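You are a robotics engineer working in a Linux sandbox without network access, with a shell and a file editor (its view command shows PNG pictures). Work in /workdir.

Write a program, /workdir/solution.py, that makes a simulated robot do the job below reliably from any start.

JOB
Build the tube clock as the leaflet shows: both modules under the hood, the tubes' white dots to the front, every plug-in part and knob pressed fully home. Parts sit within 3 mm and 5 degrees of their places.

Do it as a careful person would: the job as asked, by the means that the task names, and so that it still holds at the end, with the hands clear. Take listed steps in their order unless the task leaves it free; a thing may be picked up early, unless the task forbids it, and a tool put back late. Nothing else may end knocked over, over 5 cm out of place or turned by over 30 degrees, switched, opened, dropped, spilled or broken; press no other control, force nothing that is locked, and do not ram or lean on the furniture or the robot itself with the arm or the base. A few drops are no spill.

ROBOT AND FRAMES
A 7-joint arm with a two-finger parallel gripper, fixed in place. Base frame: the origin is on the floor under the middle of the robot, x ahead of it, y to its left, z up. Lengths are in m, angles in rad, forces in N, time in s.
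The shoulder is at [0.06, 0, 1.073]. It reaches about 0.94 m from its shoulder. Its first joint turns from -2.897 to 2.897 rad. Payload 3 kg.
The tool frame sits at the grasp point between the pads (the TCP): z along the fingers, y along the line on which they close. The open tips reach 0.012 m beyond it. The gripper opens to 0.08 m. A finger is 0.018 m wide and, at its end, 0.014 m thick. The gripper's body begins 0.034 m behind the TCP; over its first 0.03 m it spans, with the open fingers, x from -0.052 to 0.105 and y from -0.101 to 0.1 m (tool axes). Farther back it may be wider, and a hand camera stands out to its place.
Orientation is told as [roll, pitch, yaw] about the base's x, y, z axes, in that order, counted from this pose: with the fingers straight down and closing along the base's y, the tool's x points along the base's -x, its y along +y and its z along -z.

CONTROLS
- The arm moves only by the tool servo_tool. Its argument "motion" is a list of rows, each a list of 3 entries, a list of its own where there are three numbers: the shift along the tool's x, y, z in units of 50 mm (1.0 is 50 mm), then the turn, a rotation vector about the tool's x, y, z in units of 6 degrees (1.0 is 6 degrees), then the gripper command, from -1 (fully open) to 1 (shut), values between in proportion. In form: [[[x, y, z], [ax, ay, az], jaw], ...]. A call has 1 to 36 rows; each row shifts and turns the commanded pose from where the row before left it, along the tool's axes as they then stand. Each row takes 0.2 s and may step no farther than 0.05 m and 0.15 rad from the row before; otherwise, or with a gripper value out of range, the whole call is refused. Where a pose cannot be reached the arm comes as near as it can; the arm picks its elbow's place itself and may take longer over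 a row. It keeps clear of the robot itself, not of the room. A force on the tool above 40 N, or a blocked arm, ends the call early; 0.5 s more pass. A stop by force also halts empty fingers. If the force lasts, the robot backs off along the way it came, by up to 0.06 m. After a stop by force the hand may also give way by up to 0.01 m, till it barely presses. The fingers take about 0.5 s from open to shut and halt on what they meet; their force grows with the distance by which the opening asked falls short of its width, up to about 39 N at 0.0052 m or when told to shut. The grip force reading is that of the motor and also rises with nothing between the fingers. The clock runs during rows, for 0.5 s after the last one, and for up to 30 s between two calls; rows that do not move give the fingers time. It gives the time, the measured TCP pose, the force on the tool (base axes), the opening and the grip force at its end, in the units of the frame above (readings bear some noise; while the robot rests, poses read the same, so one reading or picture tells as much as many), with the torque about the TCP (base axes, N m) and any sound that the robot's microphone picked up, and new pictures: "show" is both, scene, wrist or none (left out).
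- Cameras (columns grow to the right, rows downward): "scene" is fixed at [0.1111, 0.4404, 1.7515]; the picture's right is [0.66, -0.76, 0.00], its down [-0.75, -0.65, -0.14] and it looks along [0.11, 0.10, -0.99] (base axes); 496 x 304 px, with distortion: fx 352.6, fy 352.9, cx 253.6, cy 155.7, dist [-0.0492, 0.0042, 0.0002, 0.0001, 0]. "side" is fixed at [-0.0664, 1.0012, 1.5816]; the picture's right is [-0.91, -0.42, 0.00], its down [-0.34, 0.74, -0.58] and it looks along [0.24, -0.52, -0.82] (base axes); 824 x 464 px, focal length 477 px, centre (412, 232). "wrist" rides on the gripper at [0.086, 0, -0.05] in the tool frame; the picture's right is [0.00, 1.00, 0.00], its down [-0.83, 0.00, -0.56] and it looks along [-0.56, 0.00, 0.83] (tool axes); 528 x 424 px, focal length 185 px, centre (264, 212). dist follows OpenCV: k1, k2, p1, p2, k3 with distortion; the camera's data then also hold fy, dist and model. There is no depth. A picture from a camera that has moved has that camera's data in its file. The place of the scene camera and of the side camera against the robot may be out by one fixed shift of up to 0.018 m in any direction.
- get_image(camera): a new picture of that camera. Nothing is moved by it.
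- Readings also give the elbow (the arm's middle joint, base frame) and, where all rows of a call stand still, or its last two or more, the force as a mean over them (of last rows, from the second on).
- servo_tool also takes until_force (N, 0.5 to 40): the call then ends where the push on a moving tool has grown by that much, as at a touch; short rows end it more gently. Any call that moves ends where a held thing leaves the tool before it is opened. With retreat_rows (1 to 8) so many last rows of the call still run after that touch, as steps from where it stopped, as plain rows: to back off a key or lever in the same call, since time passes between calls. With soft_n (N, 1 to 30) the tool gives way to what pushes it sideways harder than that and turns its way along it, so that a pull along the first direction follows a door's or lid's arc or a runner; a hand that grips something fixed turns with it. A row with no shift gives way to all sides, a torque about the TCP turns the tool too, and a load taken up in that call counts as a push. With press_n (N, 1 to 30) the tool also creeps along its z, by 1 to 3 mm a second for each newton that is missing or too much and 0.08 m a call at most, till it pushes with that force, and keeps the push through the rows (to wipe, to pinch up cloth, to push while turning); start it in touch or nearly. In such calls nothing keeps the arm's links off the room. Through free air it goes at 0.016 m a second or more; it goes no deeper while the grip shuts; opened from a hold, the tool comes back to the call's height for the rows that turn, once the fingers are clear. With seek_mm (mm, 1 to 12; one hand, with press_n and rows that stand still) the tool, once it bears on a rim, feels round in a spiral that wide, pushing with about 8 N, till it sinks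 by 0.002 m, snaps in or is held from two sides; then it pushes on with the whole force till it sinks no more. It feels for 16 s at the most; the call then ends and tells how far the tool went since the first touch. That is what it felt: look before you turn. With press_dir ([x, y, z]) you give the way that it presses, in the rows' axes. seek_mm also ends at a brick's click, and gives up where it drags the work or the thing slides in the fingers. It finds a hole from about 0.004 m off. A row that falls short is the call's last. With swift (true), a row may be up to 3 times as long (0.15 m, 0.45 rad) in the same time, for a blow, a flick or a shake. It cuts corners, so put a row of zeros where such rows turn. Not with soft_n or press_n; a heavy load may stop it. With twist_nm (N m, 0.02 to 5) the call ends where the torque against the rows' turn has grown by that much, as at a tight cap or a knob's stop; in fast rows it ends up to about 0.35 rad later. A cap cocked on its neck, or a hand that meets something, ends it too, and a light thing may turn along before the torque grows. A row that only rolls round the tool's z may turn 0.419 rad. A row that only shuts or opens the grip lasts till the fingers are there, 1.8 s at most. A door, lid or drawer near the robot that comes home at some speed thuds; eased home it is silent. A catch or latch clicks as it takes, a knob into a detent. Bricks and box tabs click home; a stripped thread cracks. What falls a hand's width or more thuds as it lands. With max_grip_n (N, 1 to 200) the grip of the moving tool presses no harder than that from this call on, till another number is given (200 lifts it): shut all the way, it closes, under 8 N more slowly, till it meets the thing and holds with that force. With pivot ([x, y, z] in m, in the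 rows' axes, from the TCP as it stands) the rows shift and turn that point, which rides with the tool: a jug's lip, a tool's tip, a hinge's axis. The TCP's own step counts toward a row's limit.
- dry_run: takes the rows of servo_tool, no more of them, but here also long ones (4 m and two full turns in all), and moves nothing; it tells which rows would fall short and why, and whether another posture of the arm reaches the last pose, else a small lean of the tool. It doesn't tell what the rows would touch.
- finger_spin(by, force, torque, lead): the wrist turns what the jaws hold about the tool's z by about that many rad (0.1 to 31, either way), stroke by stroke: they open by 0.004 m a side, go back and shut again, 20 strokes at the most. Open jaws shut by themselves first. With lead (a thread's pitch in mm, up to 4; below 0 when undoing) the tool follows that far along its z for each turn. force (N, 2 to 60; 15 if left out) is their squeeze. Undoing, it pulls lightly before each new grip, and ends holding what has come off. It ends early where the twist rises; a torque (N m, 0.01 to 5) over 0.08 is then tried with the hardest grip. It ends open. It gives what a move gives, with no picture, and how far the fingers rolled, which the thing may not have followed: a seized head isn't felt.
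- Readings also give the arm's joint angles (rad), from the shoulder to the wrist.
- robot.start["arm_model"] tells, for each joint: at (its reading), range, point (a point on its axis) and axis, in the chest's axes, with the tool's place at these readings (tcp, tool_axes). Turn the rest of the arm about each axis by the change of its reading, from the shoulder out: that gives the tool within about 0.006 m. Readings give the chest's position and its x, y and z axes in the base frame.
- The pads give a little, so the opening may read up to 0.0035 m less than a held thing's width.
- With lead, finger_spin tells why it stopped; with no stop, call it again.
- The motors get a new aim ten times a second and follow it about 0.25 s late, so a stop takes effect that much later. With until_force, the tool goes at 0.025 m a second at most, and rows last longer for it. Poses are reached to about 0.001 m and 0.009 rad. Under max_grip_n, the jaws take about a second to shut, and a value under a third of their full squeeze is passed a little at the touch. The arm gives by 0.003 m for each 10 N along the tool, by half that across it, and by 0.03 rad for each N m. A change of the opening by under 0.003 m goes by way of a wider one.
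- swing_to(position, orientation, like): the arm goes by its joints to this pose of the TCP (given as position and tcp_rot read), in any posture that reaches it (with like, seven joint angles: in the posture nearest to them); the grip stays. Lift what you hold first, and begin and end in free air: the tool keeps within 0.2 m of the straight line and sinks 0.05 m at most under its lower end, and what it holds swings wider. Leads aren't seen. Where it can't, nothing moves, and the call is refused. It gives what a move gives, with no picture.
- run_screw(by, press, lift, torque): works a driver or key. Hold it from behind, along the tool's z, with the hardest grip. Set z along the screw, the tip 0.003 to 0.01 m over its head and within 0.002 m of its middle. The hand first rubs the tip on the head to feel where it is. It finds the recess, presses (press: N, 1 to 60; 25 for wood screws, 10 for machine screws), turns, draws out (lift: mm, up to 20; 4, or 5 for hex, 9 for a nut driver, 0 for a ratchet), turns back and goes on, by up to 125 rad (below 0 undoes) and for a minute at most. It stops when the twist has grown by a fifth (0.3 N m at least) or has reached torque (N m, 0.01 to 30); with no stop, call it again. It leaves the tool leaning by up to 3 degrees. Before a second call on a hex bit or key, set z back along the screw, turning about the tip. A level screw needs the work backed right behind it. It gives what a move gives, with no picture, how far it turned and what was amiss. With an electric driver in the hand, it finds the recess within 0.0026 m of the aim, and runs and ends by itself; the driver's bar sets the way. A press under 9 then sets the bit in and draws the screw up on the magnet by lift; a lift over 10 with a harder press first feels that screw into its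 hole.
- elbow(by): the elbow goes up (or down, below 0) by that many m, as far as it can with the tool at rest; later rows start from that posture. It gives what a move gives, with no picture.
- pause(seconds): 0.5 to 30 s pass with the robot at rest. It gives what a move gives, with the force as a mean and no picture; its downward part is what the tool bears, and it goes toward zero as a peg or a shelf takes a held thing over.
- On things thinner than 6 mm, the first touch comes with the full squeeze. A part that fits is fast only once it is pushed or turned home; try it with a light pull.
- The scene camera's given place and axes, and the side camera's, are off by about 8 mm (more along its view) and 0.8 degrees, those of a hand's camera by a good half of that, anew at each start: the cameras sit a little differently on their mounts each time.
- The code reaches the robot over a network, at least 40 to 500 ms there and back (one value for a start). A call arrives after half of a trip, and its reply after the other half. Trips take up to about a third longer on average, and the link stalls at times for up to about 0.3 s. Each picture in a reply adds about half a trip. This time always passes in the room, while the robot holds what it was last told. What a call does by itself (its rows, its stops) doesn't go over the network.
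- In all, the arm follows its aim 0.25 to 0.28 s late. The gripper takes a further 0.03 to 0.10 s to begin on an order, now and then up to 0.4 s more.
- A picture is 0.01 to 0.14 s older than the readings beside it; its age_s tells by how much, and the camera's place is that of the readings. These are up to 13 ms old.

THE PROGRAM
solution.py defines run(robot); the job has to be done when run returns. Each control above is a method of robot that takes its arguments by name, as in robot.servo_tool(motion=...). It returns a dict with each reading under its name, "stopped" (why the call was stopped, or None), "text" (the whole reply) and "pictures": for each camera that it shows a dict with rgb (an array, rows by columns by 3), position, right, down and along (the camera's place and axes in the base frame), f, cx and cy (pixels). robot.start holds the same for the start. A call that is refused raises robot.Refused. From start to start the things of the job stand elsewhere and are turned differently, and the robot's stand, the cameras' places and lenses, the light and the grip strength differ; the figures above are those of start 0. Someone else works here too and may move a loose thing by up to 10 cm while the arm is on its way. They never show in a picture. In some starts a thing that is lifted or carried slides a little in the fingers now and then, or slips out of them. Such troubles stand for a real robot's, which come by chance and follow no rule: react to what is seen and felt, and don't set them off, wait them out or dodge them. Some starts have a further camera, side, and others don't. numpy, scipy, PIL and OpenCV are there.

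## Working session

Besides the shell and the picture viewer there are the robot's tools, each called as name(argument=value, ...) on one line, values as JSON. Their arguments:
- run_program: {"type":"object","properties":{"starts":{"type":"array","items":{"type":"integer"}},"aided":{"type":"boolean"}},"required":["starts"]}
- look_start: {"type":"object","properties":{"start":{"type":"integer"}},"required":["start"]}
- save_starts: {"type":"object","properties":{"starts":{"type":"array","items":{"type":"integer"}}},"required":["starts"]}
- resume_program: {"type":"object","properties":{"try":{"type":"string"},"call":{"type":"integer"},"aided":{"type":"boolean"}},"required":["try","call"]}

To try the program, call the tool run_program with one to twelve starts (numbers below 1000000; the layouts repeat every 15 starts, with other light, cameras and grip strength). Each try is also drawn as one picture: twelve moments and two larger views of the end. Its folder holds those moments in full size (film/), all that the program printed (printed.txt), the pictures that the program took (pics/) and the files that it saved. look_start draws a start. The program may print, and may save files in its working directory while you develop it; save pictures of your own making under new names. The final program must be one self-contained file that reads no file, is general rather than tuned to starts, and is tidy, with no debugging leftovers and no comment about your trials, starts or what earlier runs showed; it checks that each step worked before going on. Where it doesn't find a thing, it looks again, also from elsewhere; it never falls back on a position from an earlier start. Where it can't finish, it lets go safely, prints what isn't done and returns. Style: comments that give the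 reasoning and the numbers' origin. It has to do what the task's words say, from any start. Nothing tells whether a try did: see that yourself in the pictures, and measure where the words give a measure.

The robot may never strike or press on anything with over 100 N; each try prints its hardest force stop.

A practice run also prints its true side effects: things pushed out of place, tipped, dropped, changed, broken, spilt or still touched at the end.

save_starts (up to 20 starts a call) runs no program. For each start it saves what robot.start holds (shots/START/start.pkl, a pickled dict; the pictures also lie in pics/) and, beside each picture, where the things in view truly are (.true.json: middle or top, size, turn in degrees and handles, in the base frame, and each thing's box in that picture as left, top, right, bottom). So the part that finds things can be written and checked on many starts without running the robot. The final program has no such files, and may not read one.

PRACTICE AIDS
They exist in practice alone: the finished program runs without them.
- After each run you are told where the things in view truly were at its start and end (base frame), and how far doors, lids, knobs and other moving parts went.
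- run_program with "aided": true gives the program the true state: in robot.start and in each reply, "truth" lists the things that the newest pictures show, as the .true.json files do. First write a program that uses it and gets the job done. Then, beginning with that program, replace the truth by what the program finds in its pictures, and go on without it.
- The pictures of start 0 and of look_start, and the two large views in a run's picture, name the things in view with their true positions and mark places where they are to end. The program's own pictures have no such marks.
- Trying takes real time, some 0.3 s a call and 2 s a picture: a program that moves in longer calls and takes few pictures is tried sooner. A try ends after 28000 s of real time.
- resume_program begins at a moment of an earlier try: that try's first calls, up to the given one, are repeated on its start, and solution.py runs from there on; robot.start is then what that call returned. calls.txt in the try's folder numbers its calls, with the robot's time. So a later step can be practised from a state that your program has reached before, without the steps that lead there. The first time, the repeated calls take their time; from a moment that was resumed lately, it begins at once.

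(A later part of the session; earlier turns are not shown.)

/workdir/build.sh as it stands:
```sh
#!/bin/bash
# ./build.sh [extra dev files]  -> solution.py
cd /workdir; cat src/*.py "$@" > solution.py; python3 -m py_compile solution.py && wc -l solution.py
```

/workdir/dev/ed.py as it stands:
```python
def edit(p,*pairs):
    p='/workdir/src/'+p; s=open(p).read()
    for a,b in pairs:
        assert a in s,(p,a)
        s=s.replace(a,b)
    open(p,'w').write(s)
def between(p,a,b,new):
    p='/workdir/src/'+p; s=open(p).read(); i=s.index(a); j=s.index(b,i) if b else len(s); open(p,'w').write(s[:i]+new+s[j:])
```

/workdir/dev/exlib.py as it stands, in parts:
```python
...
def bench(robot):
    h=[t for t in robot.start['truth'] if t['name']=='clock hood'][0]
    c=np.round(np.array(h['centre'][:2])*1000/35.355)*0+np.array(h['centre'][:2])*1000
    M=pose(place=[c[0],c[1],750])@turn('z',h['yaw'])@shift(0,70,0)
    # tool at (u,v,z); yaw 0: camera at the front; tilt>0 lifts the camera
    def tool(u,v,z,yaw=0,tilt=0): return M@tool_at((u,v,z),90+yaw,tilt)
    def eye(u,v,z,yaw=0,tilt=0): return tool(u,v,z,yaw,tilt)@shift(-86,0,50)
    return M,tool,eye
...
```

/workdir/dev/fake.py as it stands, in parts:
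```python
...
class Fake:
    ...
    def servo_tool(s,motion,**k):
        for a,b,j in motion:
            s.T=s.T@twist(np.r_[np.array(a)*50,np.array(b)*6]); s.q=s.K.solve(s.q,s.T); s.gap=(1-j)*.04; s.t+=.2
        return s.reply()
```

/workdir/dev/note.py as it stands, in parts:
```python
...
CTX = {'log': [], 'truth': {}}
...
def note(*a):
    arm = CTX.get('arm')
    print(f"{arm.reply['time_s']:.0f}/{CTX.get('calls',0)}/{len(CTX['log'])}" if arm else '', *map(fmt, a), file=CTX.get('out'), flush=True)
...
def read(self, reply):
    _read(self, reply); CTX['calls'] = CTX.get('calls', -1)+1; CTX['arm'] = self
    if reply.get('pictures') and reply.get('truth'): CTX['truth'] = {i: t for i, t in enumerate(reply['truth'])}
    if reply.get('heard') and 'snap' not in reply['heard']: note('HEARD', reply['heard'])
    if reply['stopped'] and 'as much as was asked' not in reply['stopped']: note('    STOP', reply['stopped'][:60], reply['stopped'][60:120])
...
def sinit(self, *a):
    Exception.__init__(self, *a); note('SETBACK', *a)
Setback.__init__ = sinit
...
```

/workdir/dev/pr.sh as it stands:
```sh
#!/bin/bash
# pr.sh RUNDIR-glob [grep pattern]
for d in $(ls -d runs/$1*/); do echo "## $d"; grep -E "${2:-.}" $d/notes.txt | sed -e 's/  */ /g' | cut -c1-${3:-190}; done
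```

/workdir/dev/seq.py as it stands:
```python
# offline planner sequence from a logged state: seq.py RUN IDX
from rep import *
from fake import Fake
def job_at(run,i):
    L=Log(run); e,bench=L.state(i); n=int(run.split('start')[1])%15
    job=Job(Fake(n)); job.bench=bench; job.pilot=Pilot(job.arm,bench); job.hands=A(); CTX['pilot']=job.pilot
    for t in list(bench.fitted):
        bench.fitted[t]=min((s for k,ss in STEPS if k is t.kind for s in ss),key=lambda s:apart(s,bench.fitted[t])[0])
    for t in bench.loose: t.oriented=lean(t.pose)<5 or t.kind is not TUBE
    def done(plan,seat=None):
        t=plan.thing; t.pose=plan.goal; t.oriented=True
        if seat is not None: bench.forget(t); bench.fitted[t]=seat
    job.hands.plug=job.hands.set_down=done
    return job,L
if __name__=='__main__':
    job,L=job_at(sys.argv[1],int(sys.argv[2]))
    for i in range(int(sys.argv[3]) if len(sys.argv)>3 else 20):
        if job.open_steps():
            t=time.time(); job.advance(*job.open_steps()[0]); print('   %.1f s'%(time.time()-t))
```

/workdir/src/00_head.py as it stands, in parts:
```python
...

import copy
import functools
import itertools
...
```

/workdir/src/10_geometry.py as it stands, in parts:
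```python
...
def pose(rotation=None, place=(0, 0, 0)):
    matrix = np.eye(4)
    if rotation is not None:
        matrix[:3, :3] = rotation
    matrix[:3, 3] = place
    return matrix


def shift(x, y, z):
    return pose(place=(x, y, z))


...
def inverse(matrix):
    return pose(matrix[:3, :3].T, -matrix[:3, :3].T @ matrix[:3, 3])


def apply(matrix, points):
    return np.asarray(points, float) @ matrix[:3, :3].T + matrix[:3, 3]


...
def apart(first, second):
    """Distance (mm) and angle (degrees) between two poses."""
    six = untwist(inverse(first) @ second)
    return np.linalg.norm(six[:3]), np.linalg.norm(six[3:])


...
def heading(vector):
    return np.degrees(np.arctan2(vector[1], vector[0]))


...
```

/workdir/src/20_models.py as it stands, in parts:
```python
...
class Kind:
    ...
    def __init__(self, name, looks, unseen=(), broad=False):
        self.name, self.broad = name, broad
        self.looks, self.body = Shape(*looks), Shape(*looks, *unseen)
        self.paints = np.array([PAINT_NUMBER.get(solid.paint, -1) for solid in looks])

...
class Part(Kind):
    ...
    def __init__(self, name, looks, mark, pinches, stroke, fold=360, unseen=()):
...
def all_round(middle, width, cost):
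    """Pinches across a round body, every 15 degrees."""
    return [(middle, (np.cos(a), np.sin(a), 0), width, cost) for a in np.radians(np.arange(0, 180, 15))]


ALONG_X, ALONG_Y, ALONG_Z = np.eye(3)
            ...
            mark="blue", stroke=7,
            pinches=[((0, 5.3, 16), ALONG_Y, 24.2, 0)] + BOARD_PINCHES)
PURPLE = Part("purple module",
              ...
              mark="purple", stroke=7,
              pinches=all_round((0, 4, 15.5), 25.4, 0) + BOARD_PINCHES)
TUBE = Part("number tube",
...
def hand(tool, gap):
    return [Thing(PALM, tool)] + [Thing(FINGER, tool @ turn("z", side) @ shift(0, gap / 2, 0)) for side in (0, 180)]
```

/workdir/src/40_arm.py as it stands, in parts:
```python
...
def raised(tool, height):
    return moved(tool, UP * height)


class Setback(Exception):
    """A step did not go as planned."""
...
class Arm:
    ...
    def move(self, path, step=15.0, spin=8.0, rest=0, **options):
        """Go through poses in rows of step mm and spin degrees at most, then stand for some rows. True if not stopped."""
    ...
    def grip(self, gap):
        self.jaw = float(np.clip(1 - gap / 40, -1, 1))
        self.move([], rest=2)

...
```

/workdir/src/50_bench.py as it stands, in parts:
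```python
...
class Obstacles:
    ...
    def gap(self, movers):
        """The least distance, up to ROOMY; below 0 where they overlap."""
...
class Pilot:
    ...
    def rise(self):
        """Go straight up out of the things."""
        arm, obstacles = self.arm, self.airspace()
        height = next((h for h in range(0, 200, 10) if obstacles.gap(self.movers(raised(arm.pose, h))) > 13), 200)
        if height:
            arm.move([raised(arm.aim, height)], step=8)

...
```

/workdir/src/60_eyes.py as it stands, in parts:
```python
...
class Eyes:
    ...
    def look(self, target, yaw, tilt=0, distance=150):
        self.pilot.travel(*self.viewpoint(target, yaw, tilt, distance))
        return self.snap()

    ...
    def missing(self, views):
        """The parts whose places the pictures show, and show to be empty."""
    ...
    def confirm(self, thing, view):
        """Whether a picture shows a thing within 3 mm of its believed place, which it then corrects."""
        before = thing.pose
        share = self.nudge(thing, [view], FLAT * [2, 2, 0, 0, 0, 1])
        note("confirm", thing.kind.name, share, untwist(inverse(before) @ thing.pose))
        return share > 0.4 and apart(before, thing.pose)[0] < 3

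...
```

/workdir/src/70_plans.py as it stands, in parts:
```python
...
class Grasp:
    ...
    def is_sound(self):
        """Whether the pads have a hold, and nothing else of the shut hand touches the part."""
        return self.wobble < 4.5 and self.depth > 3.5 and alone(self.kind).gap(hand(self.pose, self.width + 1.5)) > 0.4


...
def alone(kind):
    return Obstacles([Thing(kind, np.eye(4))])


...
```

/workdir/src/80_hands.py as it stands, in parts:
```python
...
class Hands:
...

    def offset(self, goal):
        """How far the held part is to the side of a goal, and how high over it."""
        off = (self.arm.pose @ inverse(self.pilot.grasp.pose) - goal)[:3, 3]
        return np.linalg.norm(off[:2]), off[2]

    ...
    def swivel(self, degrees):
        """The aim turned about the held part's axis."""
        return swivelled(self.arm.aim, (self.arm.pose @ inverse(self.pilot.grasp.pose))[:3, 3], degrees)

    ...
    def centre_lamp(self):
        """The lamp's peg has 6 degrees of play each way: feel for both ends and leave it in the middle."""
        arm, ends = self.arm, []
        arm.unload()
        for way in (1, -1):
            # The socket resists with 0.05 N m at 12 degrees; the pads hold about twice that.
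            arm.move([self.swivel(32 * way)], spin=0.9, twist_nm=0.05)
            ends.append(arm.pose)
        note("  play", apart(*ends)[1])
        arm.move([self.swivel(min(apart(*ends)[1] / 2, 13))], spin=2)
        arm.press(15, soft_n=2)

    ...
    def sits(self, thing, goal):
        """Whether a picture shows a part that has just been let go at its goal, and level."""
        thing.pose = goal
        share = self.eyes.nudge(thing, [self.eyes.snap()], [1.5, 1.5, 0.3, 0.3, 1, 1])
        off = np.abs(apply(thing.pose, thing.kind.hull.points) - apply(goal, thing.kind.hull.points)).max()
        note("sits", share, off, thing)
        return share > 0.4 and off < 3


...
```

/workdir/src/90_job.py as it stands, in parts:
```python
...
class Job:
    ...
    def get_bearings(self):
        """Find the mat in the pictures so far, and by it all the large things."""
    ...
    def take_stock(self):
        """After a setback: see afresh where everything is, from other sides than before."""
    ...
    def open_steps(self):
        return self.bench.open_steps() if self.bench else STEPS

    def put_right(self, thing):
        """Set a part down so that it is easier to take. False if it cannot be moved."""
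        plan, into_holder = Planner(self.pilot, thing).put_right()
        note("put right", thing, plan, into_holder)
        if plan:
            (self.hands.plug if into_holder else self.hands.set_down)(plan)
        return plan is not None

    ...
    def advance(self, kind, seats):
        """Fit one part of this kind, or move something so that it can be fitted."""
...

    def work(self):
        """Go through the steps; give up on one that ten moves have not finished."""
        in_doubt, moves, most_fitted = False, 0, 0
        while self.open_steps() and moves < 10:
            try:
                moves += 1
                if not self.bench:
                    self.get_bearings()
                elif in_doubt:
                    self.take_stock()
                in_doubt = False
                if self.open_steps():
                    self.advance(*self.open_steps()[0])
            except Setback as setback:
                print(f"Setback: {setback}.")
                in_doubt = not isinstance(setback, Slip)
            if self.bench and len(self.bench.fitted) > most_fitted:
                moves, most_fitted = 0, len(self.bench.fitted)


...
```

```bash
cd /workdir/dev && export OMP_NUM_THREADS=1 && cat > e.py <<'E'
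from ed import *
edit('20_models.py',("((0, 5.3, 16), ALONG_Y","((0, 5.3, 16.5), ALONG_Y"),("all_round((0, 4, 15.5), 25.4, 0)","all_round((0, 4, 16.5), 25.4, 0)"))
edit('70_plans.py',
('''        """Whether the pads have a hold, and nothing else of the shut hand touches the part."""
        return self.wobble < 4.5 and self.depth > 3.5 and alone(self.kind).gap(hand(self.pose, self.width + 1.5)) > 0.4
''','''        """Whether the pads have a hold, and nothing else of the shut hand would touch the part even 1 mm deeper."""
        shut = hand(self.pose @ shift(0, 0, 1), self.width + 1.5)
        return self.wobble < 4.5 and self.depth > 3.5 and alone(self.kind).gap(shut) > 0.4
'''))
edit('80_hands.py',('''    def offset(self, goal):''','''    def abandon(self):
        """With no way to a free spot, lower the part where it is till it bears on something, and let go."""
        arm, pilot = self.arm, self.pilot
        arm.move([raised(arm.aim, self.bench.mat.pose[2, 3] - arm.aim[2, 3])], step=5, until_force=3)
        pilot.held.pose, pilot.held = arm.pose @ inverse(pilot.grasp.pose), None
        arm.grip(min(pilot.grasp.width + 12, 80))

    def offset(self, goal):'''))
between('90_job.py','    def work(self):',None,'''    def review(self):
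        """A last look at the clock from the front, which also takes the hand well clear of it."""
        base, eyes = self.bench.base, self.eyes
        views = [eyes.look(apply(base.pose, (x, 0, 70)), heading(base.pose[:3, 1]), -10, 230) for x in (-70, 70)]
        if eyes.missing(views) or not all(eyes.confirm(base, view) for view in views):
            raise Setback("the clock does not look as it should")

    def work(self):
        """Go through the steps; give up on one that fourteen moves have not finished. True if all is done."""
        in_doubt, moves, most_fitted = False, 0, 0
        while moves < 14:
            try:
                moves += 1
                if not self.bench:
                    self.get_bearings()
                elif in_doubt:
                    self.take_stock()
                in_doubt = False
                if not self.open_steps():
                    self.review()
                    return True
                self.advance(*self.open_steps()[0])
            except Setback as setback:
                print(f"Setback: {setback}.")
                in_doubt = not isinstance(setback, Slip)
            if self.bench and len(self.bench.fitted) > most_fitted:
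                moves, most_fitted = 0, len(self.bench.fitted)
        return False

    def give_up(self):
        """Put down what is in the hand, take the hand clear and tell what is left."""
        pilot = self.pilot
        if pilot:
            with contextlib.suppress(Setback):
                if pilot.held:
                    pilot.rise()
                    self.put_right(pilot.held)
            if pilot.held:
                self.hands.abandon()
            pilot.rise()
        left = [f"{len(seats)} x {kind.name}" for kind, seats in self.open_steps()]
        print(f"Not done: {', '.join(left) or 'the last check'}.")


def run(robot):
    job = Job(robot)
    if job.work():
        print("The clock is built.")
    else:
        job.give_up()
''')
edit('00_head.py',("import copy\n","import contextlib\nimport copy\n"))
s=open('note.py').read()
s=s.replace("""Exception.__init__(self, *a); note('SETBACK', *a)""","""Exception.__init__(self, *a); arm=CTX.get('arm')
    note('SETBACK', *a, *((apply(inverse(CTX['bench'].mat.pose), arm.pose[:3,3]), arm.force, arm.gap) if arm and CTX.get('bench') else ()))""")
open('note.py','w').write(s)
E
python3 e.py; python3 seq.py 017_start8 50 5 | cut -c1-220;  python3 seq.py 018_start4 36 4 | cut -c1-220; cd ..; ./build.sh dev/note.py
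```

```text
0/0/0 plug <blue (227.1 -62.6 1.6) t30.3 y-104.9 err(-0.7 0.4 -0.2) t30 y-104> None
0/0/0 put right <blue (227.1 -62.6 1.6) t30.3 y-104.9 err(-0.7 0.4 -0.2) t30 y-104> [cost 16.5 tcp(0 13.6 28.5) tilt 15 (y-105 t45 o42 r2) -> (225 -85 2.5) t0 (y0 t15 o42 r10)] True
   6.2 s
0/0/0 plug <blue (225 -85 2.5) t0.0 y0.0 err(-7.7 -20.5 2.1) t30 y-104> [cost 3.3 tcp(0 5.3 24.5) tilt 0 (y90 t0 o40 r9) -> (-112 60 26) t0 (y90 t0 o40 r9)]
   9.1 s
0/0/0 plug <purple (-245.7 -59.2 1.3) t29.4 y-38.2 err(-0.2 0.4 -0.5) t30 y-38> None
0/0/0 put right <purple (-245.7 -59.2 1.3) t29.4 y-38.2 err(-0.2 0.4 -0.5) t30 y-38> [cost 10.1 tcp(0 2 20) tilt 30 (y-38 t1 o33 r2) -> (-225 -85 2.5) t0 (y0 t30 o41 r10)] True
   7.7 s
0/0/0 plug <purple (-225 -85 2.5) t0.0 y0.0 err(17.5 -29.2 2) t30 y-38> [cost 5.4 tcp(0 4 24.5) tilt 0 (y105 t0 o41 r9) -> (112 60.2 26) t0 (y105 t0 o41 r9)]
   2.0 s
0/0/0 plug <hood (0 -69.7 0.1) t0.0 y-0.0 err(-0.11 -0.41 -0.32) t0 y0> [cost 1.1 tcp(0 0 24) tilt 0 (y90 t0 o74 r20) -> (0 60.1 22) t0 (y90 t0 o74 r12)]
   2.4 s
0/0/0 plug <blue (212.9 -72.7 2.1) t29.2 y92.3 err(0.5 0 0.9) t30 y92> None
0/0/0 put right <blue (212.9 -72.7 2.1) t29.2 y92.3 err(0.5 0 0.9) t30 y92> [cost 8.3 tcp(0 2.4 20.8) tilt 15 (y92 t14 o42 r3) -> (225 -85 2.5) t0 (y0 t15 o42 r10)] True
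   9.0 s
0/0/0 plug <blue (225 -85 2.5) t0.0 y-0.0 err(17.5 -11.9 2.5) t30 y92> [cost 3.4 tcp(0 5.3 24.5) tilt 0 (y90 t0 o40 r9) -> (-111.9 59.8 26) t0 (y90 t0 o40 r9)]
   6.7 s
0/0/0 plug <purple (-217.2 -58.2 1.6) t31.8 y51.6 err(1.1 -0.5 0) t30 y52> None
0/0/0 put right <purple (-217.2 -58.2 1.6) t31.8 y51.6 err(1.1 -0.5 0) t30 y52> [cost 9.5 tcp(0 3 18.2) tilt 30 (y52 t2 o41 r2) -> (-225 -85 2.5) t0 (y0 t30 o41 r10)] True
   7.2 s
0/0/0 plug <purple (-225 -85 2.5) t0.0 y-0.0 err(-2.6 -30.7 2.4) t30 y52> [cost 5.1 tcp(0 4 24.5) tilt 0 (y75 t0 o41 r9) -> (112.1 59.8 26) t0 (y75 t0 o41 r9)]
   2.0 s
2074 solution.py
```

run_program(starts=[33,35,39,42,43], aided=true)

```text
start 33: the program ran to its end; ended at 864 s after 425 calls; force stops 0; side effects: none; picture: runs/019_start33/film.png
truly, at the start (base frame, m): clock hood middle [0.269, 0.368, 0.766], turned -45.0 degrees; blue power module middle [0.417, 0.198, 0.762], turned -45.0 degrees; purple timer module middle [0.099, 0.516, 0.762], turned -45.0 degrees; number tube middle [0.173, 0.688, 0.784], turned -168.0 degrees; number tube middle [0.206, 0.655, 0.784], turned 18.0 degrees; number tube middle [0.53, 0.304, 0.786], turned -45.0 degrees; number tube middle [0.586, 0.275, 0.784], turned 120.0 degrees; colon lamp middle [0.443, 0.482, 0.779], turned -153.0 degrees; brass knob middle [0.092, 0.615, 0.758], turned -45.0 degrees; brass knob middle [0.515, 0.214, 0.758], turned 47.0 degrees; clock base middle [0.361, 0.46, 0.783], turned -45.0 degrees; clock board middle [0.318, 0.417, 0.75], turned -45.0 degrees; clock leaflet middle [0.606, 0.632, 0.873], turned -62.0 degrees
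truly, at the end (base frame, m): clock hood middle [0.36, 0.46, 0.788], turned -45.0 degrees; blue power module middle [0.281, 0.539, 0.786], turned -45.0 degrees; purple timer module middle [0.44, 0.381, 0.786], turned -45.0 degrees; number tube middle [0.31, 0.51, 0.83], turned -45.0 degrees; number tube middle [0.411, 0.409, 0.831], turned -45.0 degrees; number tube middle [0.385, 0.436, 0.831], turned -44.0 degrees; number tube middle [0.337, 0.483, 0.831], turned -46.0 degrees; colon lamp middle [0.361, 0.459, 0.825], turned 133.0 degrees; brass knob middle [0.259, 0.561, 0.814], turned -20.0 degrees; brass knob middle [0.463, 0.358, 0.814], turned 73.0 degrees; clock base middle [0.361, 0.46, 0.783], turned -45.0 degrees; clock board middle [0.318, 0.417, 0.75], turned -45.0 degrees; clock leaflet middle [0.606, 0.632, 0.873], turned -62.0 degrees
The clock is built.

start 35: the program ran to its end; ended at 841 s after 366 calls; force stops 0; side effects: none; picture: runs/019_start35/film.png
truly, at the start (base frame, m): clock hood middle [0.269, 0.509, 0.766], turned -45.0 degrees; blue power module middle [0.417, 0.339, 0.762], turned -45.0 degrees; purple timer module middle [0.099, 0.658, 0.762], turned -45.0 degrees; number tube middle [0.156, 0.82, 0.786], turned -45.0 degrees; number tube middle [0.205, 0.771, 0.786], turned -45.0 degrees; number tube middle [0.53, 0.445, 0.786], turned -45.0 degrees; number tube middle [0.614, 0.439, 0.761], turned -35.0 degrees; colon lamp middle [0.03, 0.646, 0.779], turned -127.0 degrees; brass knob middle [0.092, 0.757, 0.758], turned -45.0 degrees; brass knob middle [0.479, 0.358, 0.758], turned -2.0 degrees
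truly, at the end (base frame, m): clock hood middle [0.36, 0.601, 0.788], turned -45.0 degrees; blue power module middle [0.281, 0.68, 0.786], turned -45.0 degrees; purple timer module middle [0.44, 0.522, 0.786], turned -45.0 degrees; number tube middle [0.31, 0.652, 0.83], turned -45.0 degrees; number tube middle [0.411, 0.55, 0.83], turned -45.0 degrees; number tube middle [0.337, 0.625, 0.831], turned -45.0 degrees; number tube middle [0.385, 0.577, 0.83], turned -45.0 degrees; colon lamp middle [0.361, 0.601, 0.825], turned 133.0 degrees; brass knob middle [0.259, 0.703, 0.814], turned -124.0 degrees; brass knob middle [0.462, 0.499, 0.814], turned 26.0 degrees; clock base middle [0.361, 0.601, 0.783], turned -45.0 degrees; clock board middle [0.318, 0.559, 0.75], turned -45.0 degrees; clock leaflet middle [0.544, 0.773, 0.873], turned -40.0 degrees
The clock is built.

start 39: the program ran to its end; ended at 1116 s after 514 calls; force stops 0; side effects: none; picture: runs/019_start39/film.png
truly, at the start (base frame, m): clock hood middle [0.269, 0.438, 0.766], turned -45.0 degrees; blue power module middle [0.429, 0.304, 0.76], turned -50.0 degrees; purple timer module middle [0.119, 0.582, 0.761], turned 25.0 degrees; number tube middle [0.156, 0.75, 0.786], turned -45.0 degrees; number tube middle [0.205, 0.7, 0.786], turned -45.0 degrees; number tube middle [0.53, 0.375, 0.786], turned -45.0 degrees; number tube middle [0.58, 0.325, 0.786], turned -45.0 degrees; colon lamp middle [0.191, 0.421, 0.779], turned -152.0 degrees; brass knob middle [0.092, 0.686, 0.758], turned -45.0 degrees; brass knob middle [0.495, 0.283, 0.758], turned -45.0 degrees
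truly, at the end (base frame, m): clock hood middle [0.361, 0.53, 0.788], turned -45.0 degrees; blue power module middle [0.282, 0.61, 0.786], turned -44.0 degrees; purple timer module middle [0.44, 0.451, 0.786], turned -45.0 degrees; number tube middle [0.31, 0.581, 0.831], turned -45.0 degrees; number tube middle [0.412, 0.479, 0.831], turned -44.0 degrees; number tube middle [0.385, 0.506, 0.83], turned -45.0 degrees; number tube middle [0.337, 0.554, 0.831], turned -45.0 degrees; colon lamp middle [0.361, 0.53, 0.825], turned 133.0 degrees; brass knob middle [0.259, 0.632, 0.814], turned 71.0 degrees; brass knob middle [0.463, 0.428, 0.814], turned -21.0 degrees; clock base middle [0.361, 0.53, 0.783], turned -45.0 degrees; clock board middle [0.318, 0.488, 0.75], turned -45.0 degrees; clock leaflet middle [0.551, 0.703, 0.873], turned -40.0 degrees
Setback: the fingers missed the purple module.
The clock is built.

start 42: the program ran to its end; ended at 802 s after 376 calls; force stops 0; side effects: none; picture: runs/019_start42/film.png
truly, at the start (base frame, m): clock hood middle [0.269, 0.368, 0.766], turned -45.0 degrees; blue power module middle [0.417, 0.198, 0.762], turned -45.0 degrees; purple timer module middle [0.103, 0.541, 0.76], turned -167.0 degrees; number tube middle [0.156, 0.679, 0.786], turned -45.0 degrees; number tube middle [0.205, 0.629, 0.786], turned -45.0 degrees; number tube middle [0.531, 0.304, 0.786], turned -45.0 degrees; number tube middle [0.558, 0.304, 0.761], turned 26.0 degrees; colon lamp middle [0.192, 0.365, 0.779], turned -89.0 degrees; brass knob middle [0.092, 0.615, 0.758], turned -45.0 degrees; brass knob middle [0.495, 0.212, 0.758], turned -45.0 degrees
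truly, at the end (base frame, m): clock hood middle [0.36, 0.46, 0.788], turned -45.0 degrees; blue power module middle [0.282, 0.539, 0.786], turned -45.0 degrees; purple timer module middle [0.439, 0.38, 0.786], turned -45.0 degrees; number tube middle [0.31, 0.511, 0.831], turned -45.0 degrees; number tube middle [0.411, 0.409, 0.83], turned -45.0 degrees; number tube middle [0.337, 0.484, 0.831], turned -44.0 degrees; number tube middle [0.385, 0.435, 0.83], turned -43.0 degrees; colon lamp middle [0.36, 0.46, 0.825], turned 132.0 degrees; brass knob middle [0.259, 0.562, 0.814], turned 56.0 degrees; brass knob middle [0.462, 0.358, 0.814], turned 162.0 degrees; clock base middle [0.361, 0.46, 0.783], turned -45.0 degrees; clock board middle [0.318, 0.417, 0.75], turned -45.0 degrees; clock leaflet middle [0.55, 0.667, 0.873], turned -61.0 degrees
Setback: the number tube has slid by 7 mm and swung by 0 degrees.
The clock is built.

start 43: the program ran to its end; ended at 905 s after 425 calls; force stops 0; side effects: none; picture: runs/019_start43/film.png
truly, at the start (base frame, m): clock hood middle [0.339, 0.438, 0.766], turned -45.0 degrees; blue power module middle [0.494, 0.256, 0.763], turned 43.0 degrees; purple timer module middle [0.17, 0.587, 0.762], turned -45.0 degrees; number tube middle [0.284, 0.736, 0.761], turned -103.0 degrees; number tube middle [0.276, 0.7, 0.786], turned -45.0 degrees; number tube middle [0.601, 0.375, 0.786], turned -45.0 degrees; number tube middle [0.651, 0.325, 0.786], turned -45.0 degrees; colon lamp middle [0.259, 0.602, 0.779], turned 38.0 degrees; brass knob middle [0.163, 0.686, 0.758], turned -45.0 degrees; brass knob middle [0.566, 0.283, 0.758], turned -45.0 degrees; clock board middle [0.389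, 0.488, 0.75], turned -45.0 degrees; clock base middle [0.431, 0.53, 0.783], turned -45.0 degrees
truly, at the end (base frame, m): clock hood middle [0.432, 0.531, 0.788], turned -45.0 degrees; blue power module middle [0.352, 0.61, 0.786], turned -45.0 degrees; purple timer module middle [0.51, 0.451, 0.786], turned -45.0 degrees; number tube middle [0.455, 0.506, 0.83], turned -45.0 degrees; number tube middle [0.381, 0.581, 0.83], turned -45.0 degrees; number tube middle [0.407, 0.554, 0.83], turned -45.0 degrees; number tube middle [0.482, 0.479, 0.83], turned -44.0 degrees; colon lamp middle [0.431, 0.53, 0.825], turned 133.0 degrees; brass knob middle [0.33, 0.632, 0.814], turned -20.0 degrees; brass knob middle [0.533, 0.429, 0.814], turned -19.0 degrees; clock base middle [0.431, 0.53, 0.783], turned -45.0 degrees; clock board middle [0.389, 0.488, 0.75], turned -45.0 degrees; clock leaflet middle [0.659, 0.664, 0.873], turned -51.0 degrees
Setback: the knob does not show in its place.
The clock is built.
```

```bash
cd /workdir && dev/pr.sh 019 "SETBACK|HEARD|put right|END|play|sits.*colon" 210; grep -B6 -A12 "SETBACK" runs/019_start39/notes.txt | cut -c1-200;  grep -B12 -A12 "SETBACK" runs/019_start43/notes.txt | cut -c1-200
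```

```text
## runs/019_start33/
571/271/57 play 26.02
582/277/58 sits 0.96 1.29 <colon (-0.4 59.9 46.2) t0.8 y179.9 err(-0.8 -1 0.8) t0 y178>
864/425/78 END cpu 110.32
## runs/019_start35/
458/184/49 play 28.71
470/190/50 sits 0.97 0.59 <colon (-0.4 60.3 46.2) t0.1 y0.2 err(-0.7 0 0) t0 y178>
617/258/59 put right <number (298.6 90.3 13.1) t93.7 y9.6 err(-0.46 -0.49 -0.24) t93 y9> [cost 17.7 tcp(0 -11.6 53.1) tilt 75 (y-170 t21 o28 r16) -> (-119.9 -110 0) t0 (y90 t75 o36 r8)] False
841/366/76 END cpu 137.59
## runs/019_start39/
275/107/38 put right <blue (208.2 -56.3 1.8) t28.2 y-4.7 err(0.09 -0.01 0.38) t30 y-5> [cost 4.1 tcp(0 4 19) tilt 0 (y-5 t28 o42 r7) -> (225 -85 2.5) t0 (y0 t0 o42 r10)] True
393/161/46 SETBACK the fingers missed the purple module (-210 -71.1 25.4) (0.06 0.3 0.11) 41.80
462/184/56 put right <purple (-229.3 -16.8 5.7) t55.3 y4.3 err(0.34 -0.05 0.08) t56 y4> None False
462/184/56 put right <number (-229.8 70.1 2.2) t0.0 y0.2 err(0.1 -0.14 -0.15) t0 y0> [cost 1.9 tcp(0 0 41) tilt 0 (y90 t0 o36 r7) -> (-320 -109.9 0) t0 (y90 t0 o36 r20)] False
552/213/62 put right <purple (-229.3 -16.8 5.7) t55.3 y4.3 err(0.34 -0.05 0.08) t56 y4> [cost 23.3 tcp(-8.5 0 18.5) tilt 45 (y94 t10 o52 r6) -> (320 -110 0) t0 (y30 t45 o52 r7)] False
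848/371/83 play 28.77
859/377/84 sits 0.99 0.63 <colon (0.2 60.2 46.3) t0.5 y180.0 err(-0.5 -0.2 0) t0 y178>
1116/514/104 END cpu 202.94
## runs/019_start42/
453/188/49 play 31.05
463/194/50 sits 0.88 0.37 <colon (-0.5 59.9 46) t0.1 y179.6 err(0.11 0.23 -0.22) t0 y177>
583/264/59 put right <number (282.5 80.2 12.4) t91.7 y71.9 err(0.3 0.33 0.22) t93 y71> [cost 20.7 tcp(-6.8 -11.7 53.6) tilt 75 (y-107 t23 o28 r6) -> (-319.9 -109.9 0) t0 (y120 t75 o36 r20)] False
684/312/67 SETBACK the number tube has slid by 7 mm and swung by 0 degrees (33.7 59.1 168.7) (-0.1 0.25 -0.21) 18.20
802/376/77 END cpu 121.44
## runs/019_start43/
435/190/49 play 26.07
445/196/50 sits 0.89 1.31 <colon (-0.8 59.9 46.1) t0.6 y-180.0 err(-0.8 0.1 -0.5) t0 y178>
571/269/59 put right <number (-278.7 83.4 12.9) t92.6 y-58.5 err(-0.16 0.1 -0.1) t93 y-58> [cost 28.9 tcp(-2.1 -7.7 50) tilt 90 (y-58 t6 o28 r2) -> (-320 -76 11.8) t90 (y-180 t0 o36 r20)] False
648/297/64 put right <number (-316 -77.9 13.2) t92.9 y179.4 err(-0.28 0.41 0.04) t93 y179> [cost 12.8 tcp(0 -8.5 58.5) tilt 45 (y179 t48 o36 r20) -> (-120.1 -109.9 0) t0 (y60 t45 o36 r20)] False
852/405/79 SETBACK the knob does not show in its place (142.5 59.7 119.7) (0.31 0.01 0.11) 36.40
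905/425/88 END cpu 155.53
368/149/44    pressed 0.69 0.25 (-1.1 -1.2 7.4) (-0.02 0.12 -0.02) ['snap']
370/150/44    home 18 0.75 0.03 (-0.7 -2.1 16.9) (0.03 0.09 0) ['snap']
377/154/45 sits 0.99 1.04 <blue (-112.3 59.8 26.2) t0.1 y0.9 err(0.28 -0.45 -0.03) t1 y1>
377/154/45 plug <purple (-208.4 -75.2 1) t7.9 y69.7 err(-0.25 0 -0.42) t8 y70> [cost 5.3 tcp(0 4 24.5) tilt 0 (y145 t8 o41 r8) -> (112.3 60.2 26) t0 (y75 t0 o41 r9)]
385/157/46 confirm purple module 0.81 (0.2 -0.4 0 -0.1 0 0.6)
392/160/46 gripped 0.10 25.40 (-0.07 0.04 -0.24) (0.14 0.23 -0.05 0 -0.01 0.05)
393/161/46 SETBACK the fingers missed the purple module (-210 -71.1 25.4) (0.06 0.3 0.11) 41.80
430/178/53 base 0.66 0.34
430/178/53 hood 0.91 <hood (-1.4 -70.3 0.3) t0.0 y-0.2 err(-2 -0.4 -0.1) t0 y0>
430/178/53 hood <hood (0 -69.9 -0.1) t0.0 y-0.0 err(-0.6 0 -0.4) t0 y0>
430/178/53 seed purple module (-220 -24 19) 0.68
462/184/56 quality 0.51
462/184/56 found 0.77 <purple (-229.3 -16.8 5.7) t55.3 y4.3 err(0.34 -0.05 0.08) t56 y4>
462/184/56   fine <purple (-229.3 -16.8 5.7) t55.3 y4.3 err(0.34 -0.05 0.08) t56 y4> True
462/184/56 plug <purple (-229.3 -16.8 5.7) t55.3 y4.3 err(0.34 -0.05 0.08) t56 y4> None
462/184/56 put right <purple (-229.3 -16.8 5.7) t55.3 y4.3 err(0.34 -0.05 0.08) t56 y4> None False
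462/184/56 put right <number (-229.8 70.1 2.2) t0.0 y0.2 err(0.1 -0.14 -0.15) t0 y0> [cost 1.9 tcp(0 0 41) tilt 0 (y90 t0 o36 r7) -> (-320 -109.9 0) t0 (y90 t0 o36 r20)] False
498/187/57 confirm number tube 0.93 (-0.22 0.15 0 0 0 0.06)
507/192/57 gripped 18.30 20 (0.01 0.21 -0.11) (0.39 0.2 0.05 0.11 0 -0.03)
813/384/77 confirm knob 0.85 (0.1 -0.12 0 0 0 0.01)
823/389/77 gripped 19.60 20.50 (0.07 -0.08 -0.04) (-0.5 0.8 0.1 0 0.1 -0.2)
830/393/78 carried <knob (144.2 59.8 106.2) t0.2 y105.1 err(-0.1 -0.3 0.5) t0 y26> 19.60
830/393/78 in hand 0.82 (0 0.2 0.1 0 -4.5 0)
830/393/78       ->  <knob (143.6 60.2 106.2) t4.6 y105.0 err(-0.2 0 0.6) t0 y26> 1.26
830/393/78 confirm base 0.56 (-0.7 0.2 0 0 0 0.1)
836/398/78   touch 0 1.43 10.23
838/399/78    pressed 1.53 10.03 (-1.4 -0.4 9) (-0.05 0.04 0.03) []
843/400/78     STOP stopped in row 8: it sank and bears again, or is held from t wo sides; the commanded pose is now the measured one
843/400/78    pressed 0.62 0.12 (0 0.2 6.5) (0.08 0.04 -0.04) ['snap']
845/401/78    home 18 0.64 0.12 (-1.1 -1.6 15.6) (0 0.09 -0.07) ['snap']
852/405/79 sits 0.34 0.56 <knob (143.6 60 56.1) t0.2 y105.2 err(0.1 -0.3 -0.7) t0 y26>
852/405/79 SETBACK the knob does not show in its place (142.5 59.7 119.7) (0.31 0.01 0.11) 36.40
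882/421/86 base 0.34 0.73
905/425/88 confirm base 0.75 (0.22 0.43 0 0 0 -0.02)
905/425/88 confirm base 0.74 (-0.6 0 0 0 0 0)
905/425/88 END cpu 155.53
```

```bash
cd /workdir && sed -n '155,162p' runs/019_start39/calls.txt; cat > solution.py <<'E'
def run(robot):
    def tell(r):
        print(r['time_s'], r['position'], r['finger_gap'], [(t['centre'],t['tilt'],t['yaw']) for t in r.get('truth',[]) if 'purple' in t['name']])
    tell(robot.start)
    tell(robot.get_image(camera='wrist'))
    for gap in (34,30,27,24,20,0):
        tell(robot.servo_tool(motion=[[[0,0,0],[0,0,0],1-gap/40]]*2, show='wrist'))
E
```

```text
155 382.2 s servo_tool
156 384.3 s swing_to
157 385.2 s servo_tool
158 389.9 s servo_tool
159 390.8 s servo_tool
160 392.1 s servo_tool
161 393.4 s servo_tool
162 394.8 s servo_tool
```

resume_program(try="019_start39", call=159, aided=true)

```text
start 39: the program crashed; ended at 386 s after 1 calls; force stops 0; side effects: none; picture: runs/020_start39/film.png
truly, at the start (base frame, m): clock hood middle [0.269, 0.438, 0.766], turned -45.0 degrees; blue power module middle [0.429, 0.304, 0.76], turned -50.0 degrees; purple timer module middle [0.119, 0.582, 0.761], turned 25.0 degrees; number tube middle [0.156, 0.75, 0.786], turned -45.0 degrees; number tube middle [0.205, 0.7, 0.786], turned -45.0 degrees; number tube middle [0.53, 0.375, 0.786], turned -45.0 degrees; number tube middle [0.58, 0.325, 0.786], turned -45.0 degrees; colon lamp middle [0.191, 0.421, 0.779], turned -152.0 degrees; brass knob middle [0.092, 0.686, 0.758], turned -45.0 degrees; brass knob middle [0.495, 0.283, 0.758], turned -45.0 degrees
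truly, at the end (base frame, m): clock hood middle [0.269, 0.438, 0.766], turned -45.0 degrees; blue power module middle [0.282, 0.61, 0.786], turned -44.0 degrees; purple timer module middle [0.146, 0.628, 0.76], turned -1.0 degrees; number tube middle [0.156, 0.75, 0.786], turned -45.0 degrees; number tube middle [0.205, 0.7, 0.786], turned -45.0 degrees; number tube middle [0.53, 0.375, 0.786], turned -45.0 degrees; number tube middle [0.58, 0.325, 0.786], turned -45.0 degrees; colon lamp middle [0.191, 0.421, 0.779], turned -152.0 degrees; brass knob middle [0.092, 0.686, 0.758], turned -45.0 degrees; brass knob middle [0.495, 0.283, 0.758], turned -45.0 degrees; clock board middle [0.318, 0.488, 0.75], turned -45.0 degrees; clock base middle [0.361, 0.531, 0.783], turned -45.0 degrees; clock leaflet middle [0.551, 0.703, 0.873], turned -40.0 degrees
385.6 [0.1193, 0.5858, 0.7741] 0.0408 [([0.146, 0.628, 0.76], 4, -1.0)]
Traceback (most recent call last):
  File "solution.py", line 5, in run
    tell(robot.get_image(camera='wrist'))
    ~~~~^^^^^^^^^^^^^^^^^^^^^^^^^^^^^^^^^
  File "solution.py", line 3, in tell
    print(r['time_s'], r['position'], r['finger_gap'], [(t['centre'],t['tilt'],t['yaw']) for t in r.get('truth',[]) if 'purple' in t['name']])
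          ~^^^^^^^^^^
KeyError: 'time_s'
```

```bash
cd /workdir/dev && cat > e.py <<'E'
from ed import *
edit('80_hands.py',
('''        arm.move([self.swivel(min(apart(*ends)[1] / 2, 13))], spin=2)
''','''        # Friction in the socket leaves the lamp a degree behind the pads.
        arm.move([self.swivel(min(apart(*ends)[1] / 2, 14.5) + 1)], spin=2)
'''),
("return share > 0.4 and off < 3","return share > 0.3 and off < 3"))
E
python3 e.py; cd ..; ./build.sh dev/note.py
```

```text
2075 solution.py
```

run_program(starts=[47,51,52,55,56,59], aided=true)

```text
start 47: the program ran to its end; ended at 742 s after 356 calls; force stops 0; side effects: none; picture: runs/021_start47/film.png
truly, at the start (base frame, m): clock hood middle [0.198, 0.509, 0.766], turned -45.0 degrees; blue power module middle [0.346, 0.339, 0.762], turned -45.0 degrees; purple timer module middle [0.028, 0.658, 0.762], turned -45.0 degrees; number tube middle [0.085, 0.82, 0.786], turned -45.0 degrees; number tube middle [0.134, 0.771, 0.786], turned -45.0 degrees; number tube middle [0.46, 0.445, 0.786], turned -45.0 degrees; number tube middle [0.509, 0.396, 0.786], turned -45.0 degrees; colon lamp middle [0.273, 0.74, 0.779], turned -176.0 degrees; brass knob middle [0.002, 0.762, 0.758], turned -69.0 degrees; brass knob middle [0.413, 0.362, 0.758], turned 70.0 degrees; clock board middle [0.247, 0.559, 0.75], turned -45.0 degrees
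truly, at the end (base frame, m): clock hood middle [0.289, 0.601, 0.788], turned -45.0 degrees; purple timer module middle [0.369, 0.522, 0.786], turned -45.0 degrees; number tube middle [0.239, 0.652, 0.831], turned -45.0 degrees; number tube middle [0.34, 0.55, 0.831], turned -44.0 degrees; number tube middle [0.314, 0.577, 0.83], turned -45.0 degrees; number tube middle [0.265, 0.625, 0.83], turned -46.0 degrees; colon lamp middle [0.29, 0.601, 0.825], turned 135.0 degrees; brass knob middle [0.188, 0.703, 0.814], turned 41.0 degrees; brass knob middle [0.391, 0.499, 0.814], turned 103.0 degrees; clock base middle [0.29, 0.601, 0.783], turned -45.0 degrees; clock board middle [0.247, 0.559, 0.75], turned -45.0 degrees; clock leaflet middle [0.427, 0.839, 0.873], turned -29.0 degrees
The clock is built.

start 51: the program ran to its end; ended at 885 s after 422 calls; force stops 0; side effects: none; picture: runs/021_start51/film.png
truly, at the start (base frame, m): clock hood middle [0.198, 0.509, 0.766], turned -45.0 degrees; blue power module middle [0.346, 0.339, 0.762], turned -45.0 degrees; purple timer module middle [0.028, 0.658, 0.762], turned -45.0 degrees; number tube middle [0.085, 0.82, 0.786], turned -45.0 degrees; number tube middle [0.159, 0.77, 0.784], turned 71.0 degrees; number tube middle [0.46, 0.445, 0.786], turned -45.0 degrees; number tube middle [0.509, 0.396, 0.786], turned -45.0 degrees; colon lamp middle [0.305, 0.684, 0.779], turned -165.0 degrees; brass knob middle [0.021, 0.757, 0.758], turned -45.0 degrees; brass knob middle [0.421, 0.376, 0.758], turned 128.0 degrees
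truly, at the end (base frame, m): clock hood middle [0.29, 0.601, 0.788], turned -45.0 degrees; blue power module middle [0.211, 0.681, 0.786], turned -45.0 degrees; purple timer module middle [0.369, 0.522, 0.786], turned -45.0 degrees; number tube middle [0.239, 0.652, 0.831], turned -45.0 degrees; number tube middle [0.341, 0.55, 0.831], turned -45.0 degrees; number tube middle [0.314, 0.577, 0.831], turned -45.0 degrees; number tube middle [0.266, 0.625, 0.831], turned -46.0 degrees; colon lamp middle [0.29, 0.601, 0.825], turned 135.0 degrees; brass knob middle [0.188, 0.703, 0.814], turned -44.0 degrees; brass knob middle [0.392, 0.499, 0.814], turned 175.0 degrees; clock base middle [0.29, 0.601, 0.783], turned -45.0 degrees; clock board middle [0.248, 0.559, 0.75], turned -45.0 degrees; clock leaflet middle [0.503, 0.794, 0.873], turned -58.0 degrees
The clock is built.

start 52: the program ran to its end; ended at 960 s after 397 calls; force stops 0; side effects: none; picture: runs/021_start52/film.png
truly, at the start (base frame, m): clock hood middle [0.233, 0.332, 0.766], turned -45.0 degrees; blue power module middle [0.382, 0.163, 0.762], turned -45.0 degrees; purple timer module middle [0.064, 0.481, 0.762], turned -45.0 degrees; number tube middle [0.12, 0.643, 0.786], turned -45.0 degrees; number tube middle [0.17, 0.594, 0.786], turned -45.0 degrees; number tube middle [0.495, 0.269, 0.786], turned -45.0 degrees; number tube middle [0.544, 0.219, 0.786], turned -45.0 degrees; colon lamp middle [0.31, 0.558, 0.779], turned 6.0 degrees; brass knob middle [0.043, 0.586, 0.758], turned -14.0 degrees; brass knob middle [0.46, 0.177, 0.758], turned -45.0 degrees; clock board middle [0.283, 0.382, 0.75], turned -45.0 degrees; clock base middle [0.325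, 0.424, 0.783], turned -45.0 degrees
truly, at the end (base frame, m): clock hood middle [0.233, 0.332, 0.766], turned -45.0 degrees; blue power module middle [0.382, 0.163, 0.762], turned -45.0 degrees; purple timer module middle [0.064, 0.481, 0.762], turned -45.0 degrees; number tube middle [0.12, 0.643, 0.786], turned -45.0 degrees; number tube middle [0.17, 0.594, 0.786], turned -45.0 degrees; number tube middle [0.495, 0.269, 0.786], turned -45.0 degrees; number tube middle [0.544, 0.219, 0.786], turned -45.0 degrees; colon lamp middle [0.31, 0.558, 0.779], turned 6.0 degrees; brass knob middle [0.043, 0.586, 0.758], turned -14.0 degrees; brass knob middle [0.46, 0.177, 0.758], turned -45.0 degrees; clock board middle [0.283, 0.382, 0.75], turned -45.0 degrees; clock base middle [0.325, 0.424, 0.783], turned -45.0 degrees
Setback: a swing was refused: it found no way there; nothing moved.
Setback: a swing was refused: it found no way there; nothing moved.
Setback: a swing was refused: it found no way there; nothing moved.
Setback: a swing was refused: it found no way there; nothing moved.
Setback: a swing was refused: it found no way there; nothing moved.
Setback: a swing was refused: it found no way there; nothing moved.
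Setback: a swing was refused: it found no way there; nothing moved.
Setback: a swing was refused: it found no way there; nothing moved.
Setback: a swing was refused: it found no way there; nothing moved.
Setback: a swing was refused: it found no way there; nothing moved.
Setback: a swing was refused: it found no way there; nothing moved.
Setback: a swing was refused: it found no way there; nothing moved.
Setback: a swing was refused: it found no way there; nothing moved.
Setback: a swing was refused: it found no way there; nothing moved.
Not done: 1 x blue module, 1 x purple module, 1 x hood, 1 x colon lamp, 4 x number tube, 2 x knob.

start 55: the program ran to its end; ended at 758 s after 378 calls; force stops 0; side effects: none; picture: runs/021_start55/film.png
truly, at the start (base frame, m): clock hood middle [0.269, 0.438, 0.766], turned -45.0 degrees; blue power module middle [0.417, 0.269, 0.762], turned -45.0 degrees; purple timer module middle [0.099, 0.587, 0.762], turned -45.0 degrees; number tube middle [0.156, 0.75, 0.786], turned -45.0 degrees; number tube middle [0.205, 0.7, 0.786], turned -45.0 degrees; number tube middle [0.53, 0.375, 0.786], turned -45.0 degrees; number tube middle [0.529, 0.3, 0.761], turned -61.0 degrees; colon lamp middle [0.057, 0.651, 0.779], turned -63.0 degrees; brass knob middle [0.092, 0.686, 0.758], turned -45.0 degrees; brass knob middle [0.479, 0.283, 0.758], turned -93.0 degrees; clock board middle [0.318, 0.488, 0.75], turned -45.0 degrees; clock base middle [0.361, 0.53, 0.783], turned -45.0 degrees
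truly, at the end (base frame, m): clock hood middle [0.361, 0.53, 0.788], turned -45.0 degrees; blue power module middle [0.281, 0.61, 0.786], turned -45.0 degrees; purple timer module middle [0.44, 0.451, 0.786], turned -44.0 degrees; number tube middle [0.31, 0.581, 0.83], turned -44.0 degrees; number tube middle [0.411, 0.479, 0.831], turned -45.0 degrees; number tube middle [0.336, 0.554, 0.83], turned -46.0 degrees; number tube middle [0.385, 0.506, 0.831], turned -44.0 degrees; colon lamp middle [0.36, 0.53, 0.825], turned 135.0 degrees; brass knob middle [0.259, 0.632, 0.814], turned -35.0 degrees; brass knob middle [0.462, 0.428, 0.814], turned -73.0 degrees; clock base middle [0.361, 0.53, 0.783], turned -45.0 degrees; clock board middle [0.318, 0.488, 0.75], turned -45.0 degrees; clock leaflet middle [0.504, 0.756, 0.873], turned -53.0 degrees
The clock is built.

start 56: the program ran to its end; ended at 1419 s after 466 calls; force stops 0; side effects: none; picture: runs/021_start56/film.png
truly, at the start (base frame, m): clock hood middle [0.233, 0.544, 0.766], turned -45.0 degrees; blue power module middle [0.382, 0.375, 0.762], turned -45.0 degrees; purple timer module middle [0.064, 0.693, 0.762], turned -45.0 degrees; number tube middle [0.12, 0.856, 0.786], turned -45.0 degrees; number tube middle [0.17, 0.806, 0.786], turned -45.0 degrees; number tube middle [0.495, 0.481, 0.786], turned -45.0 degrees; number tube middle [0.544, 0.431, 0.786], turned -45.0 degrees; colon lamp middle [0.025, 0.745, 0.779], turned -129.0 degrees; brass knob middle [0.057, 0.792, 0.758], turned -45.0 degrees; brass knob middle [0.46, 0.389, 0.758], turned -45.0 degrees
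truly, at the end (base frame, m): clock hood middle [0.325, 0.637, 0.788], turned -45.0 degrees; blue power module middle [0.246, 0.716, 0.786], turned -45.0 degrees; purple timer module middle [0.404, 0.557, 0.786], turned -46.0 degrees; number tube middle [0.402, 0.322, 0.761], turned 139.0 degrees; number tube middle [0.17, 0.806, 0.786], turned -45.0 degrees; number tube middle [0.495, 0.481, 0.786], turned -45.0 degrees; number tube middle [0.544, 0.431, 0.786], turned -45.0 degrees; colon lamp middle [0.325, 0.637, 0.825], turned 135.0 degrees; brass knob middle [0.057, 0.792, 0.758], turned -45.0 degrees; brass knob middle [0.46, 0.389, 0.758], turned -45.0 degrees; clock board middle [0.283, 0.594, 0.75], turned -45.0 degrees; clock base middle [0.325, 0.637, 0.783], turned -45.0 degrees
Setback: the number tube has slid by 7 mm and swung by 1 degrees.
Setback: the hand met something: stopped in row 5: the force on the tool changed by as much as was asked; the commanded pose now lies on the row's line, as far along as the tool got.
Setback: there is no way to take a number tube.
Setback: there is no way to take a number tube.
Setback: there is no way to take a number tube.
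Setback: there is no way to take a number tube.
Setback: there is no way to take a number tube.
Setback: there is no way to take a number tube.
Setback: there is no way to take a number tube.
Setback: there is no way to take a number tube.
Setback: there is no way to take a number tube.
Setback: there is no way to take a number tube.
Setback: there is no way to take a number tube.
Setback: there is no way to take a number tube.
Not done: 4 x number tube, 2 x knob.

start 59: the program ran to its end; ended at 849 s after 321 calls; force stops 0; side effects: none; picture: runs/021_start59/film.png
truly, at the start (base frame, m): clock hood middle [0.163, 0.403, 0.766], turned -45.0 degrees; blue power module middle [0.311, 0.233, 0.762], turned -45.0 degrees; purple timer module middle [-0.007, 0.551, 0.762], turned -45.0 degrees; number tube middle [0.05, 0.714, 0.786], turned -45.0 degrees; number tube middle [0.099, 0.665, 0.786], turned -45.0 degrees; number tube middle [0.424, 0.339, 0.786], turned -45.0 degrees; number tube middle [0.447, 0.236, 0.761], turned -32.0 degrees; colon lamp middle [0.112, 0.736, 0.779], turned 4.0 degrees; brass knob middle [-0.014, 0.651, 0.758], turned -45.0 degrees; brass knob middle [0.389, 0.247, 0.758], turned -45.0 degrees; clock base middle [0.255, 0.495, 0.783], turned -45.0 degrees; clock board middle [0.212, 0.453, 0.75], turned -45.0 degrees
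truly, at the end (base frame, m): clock hood middle [0.163, 0.403, 0.766], turned -45.0 degrees; blue power module middle [0.311, 0.233, 0.762], turned -45.0 degrees; purple timer module middle [-0.007, 0.551, 0.762], turned -45.0 degrees; number tube middle [0.05, 0.714, 0.786], turned -45.0 degrees; number tube middle [0.099, 0.665, 0.786], turned -45.0 degrees; number tube middle [0.424, 0.339, 0.786], turned -45.0 degrees; number tube middle [0.447, 0.236, 0.761], turned -32.0 degrees; colon lamp middle [0.112, 0.736, 0.779], turned 4.0 degrees; brass knob middle [-0.014, 0.651, 0.758], turned -45.0 degrees; brass knob middle [0.389, 0.247, 0.758], turned -45.0 degrees; clock board middle [0.212, 0.453, 0.75], turned -45.0 degrees; clock base middle [0.255, 0.495, 0.783], turned -45.0 degrees
Setback: a swing was refused: it found no way there; nothing moved.
Setback: there is no free way for the hand.
Setback: a swing was refused: it found no way there; nothing moved.
Setback: there is no free way for the hand.
Setback: a swing was refused: it found no way there; nothing moved.
Setback: a swing was refused: it found no way there; nothing moved.
Setback: there is no free way for the hand.
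Setback: there is no free way for the hand.
Setback: a swing was refused: it found no way there; nothing moved.
Setback: a swing was refused: it found no way there; nothing moved.
Setback: there is no free way for the hand.
Setback: there is no free way for the hand.
Setback: a swing was refused: it found no way there; nothing moved.
Setback: a swing was refused: it found no way there; nothing moved.
Not done: 1 x blue module, 1 x purple module, 1 x hood, 1 x colon lamp, 4 x number tube, 2 x knob.
```

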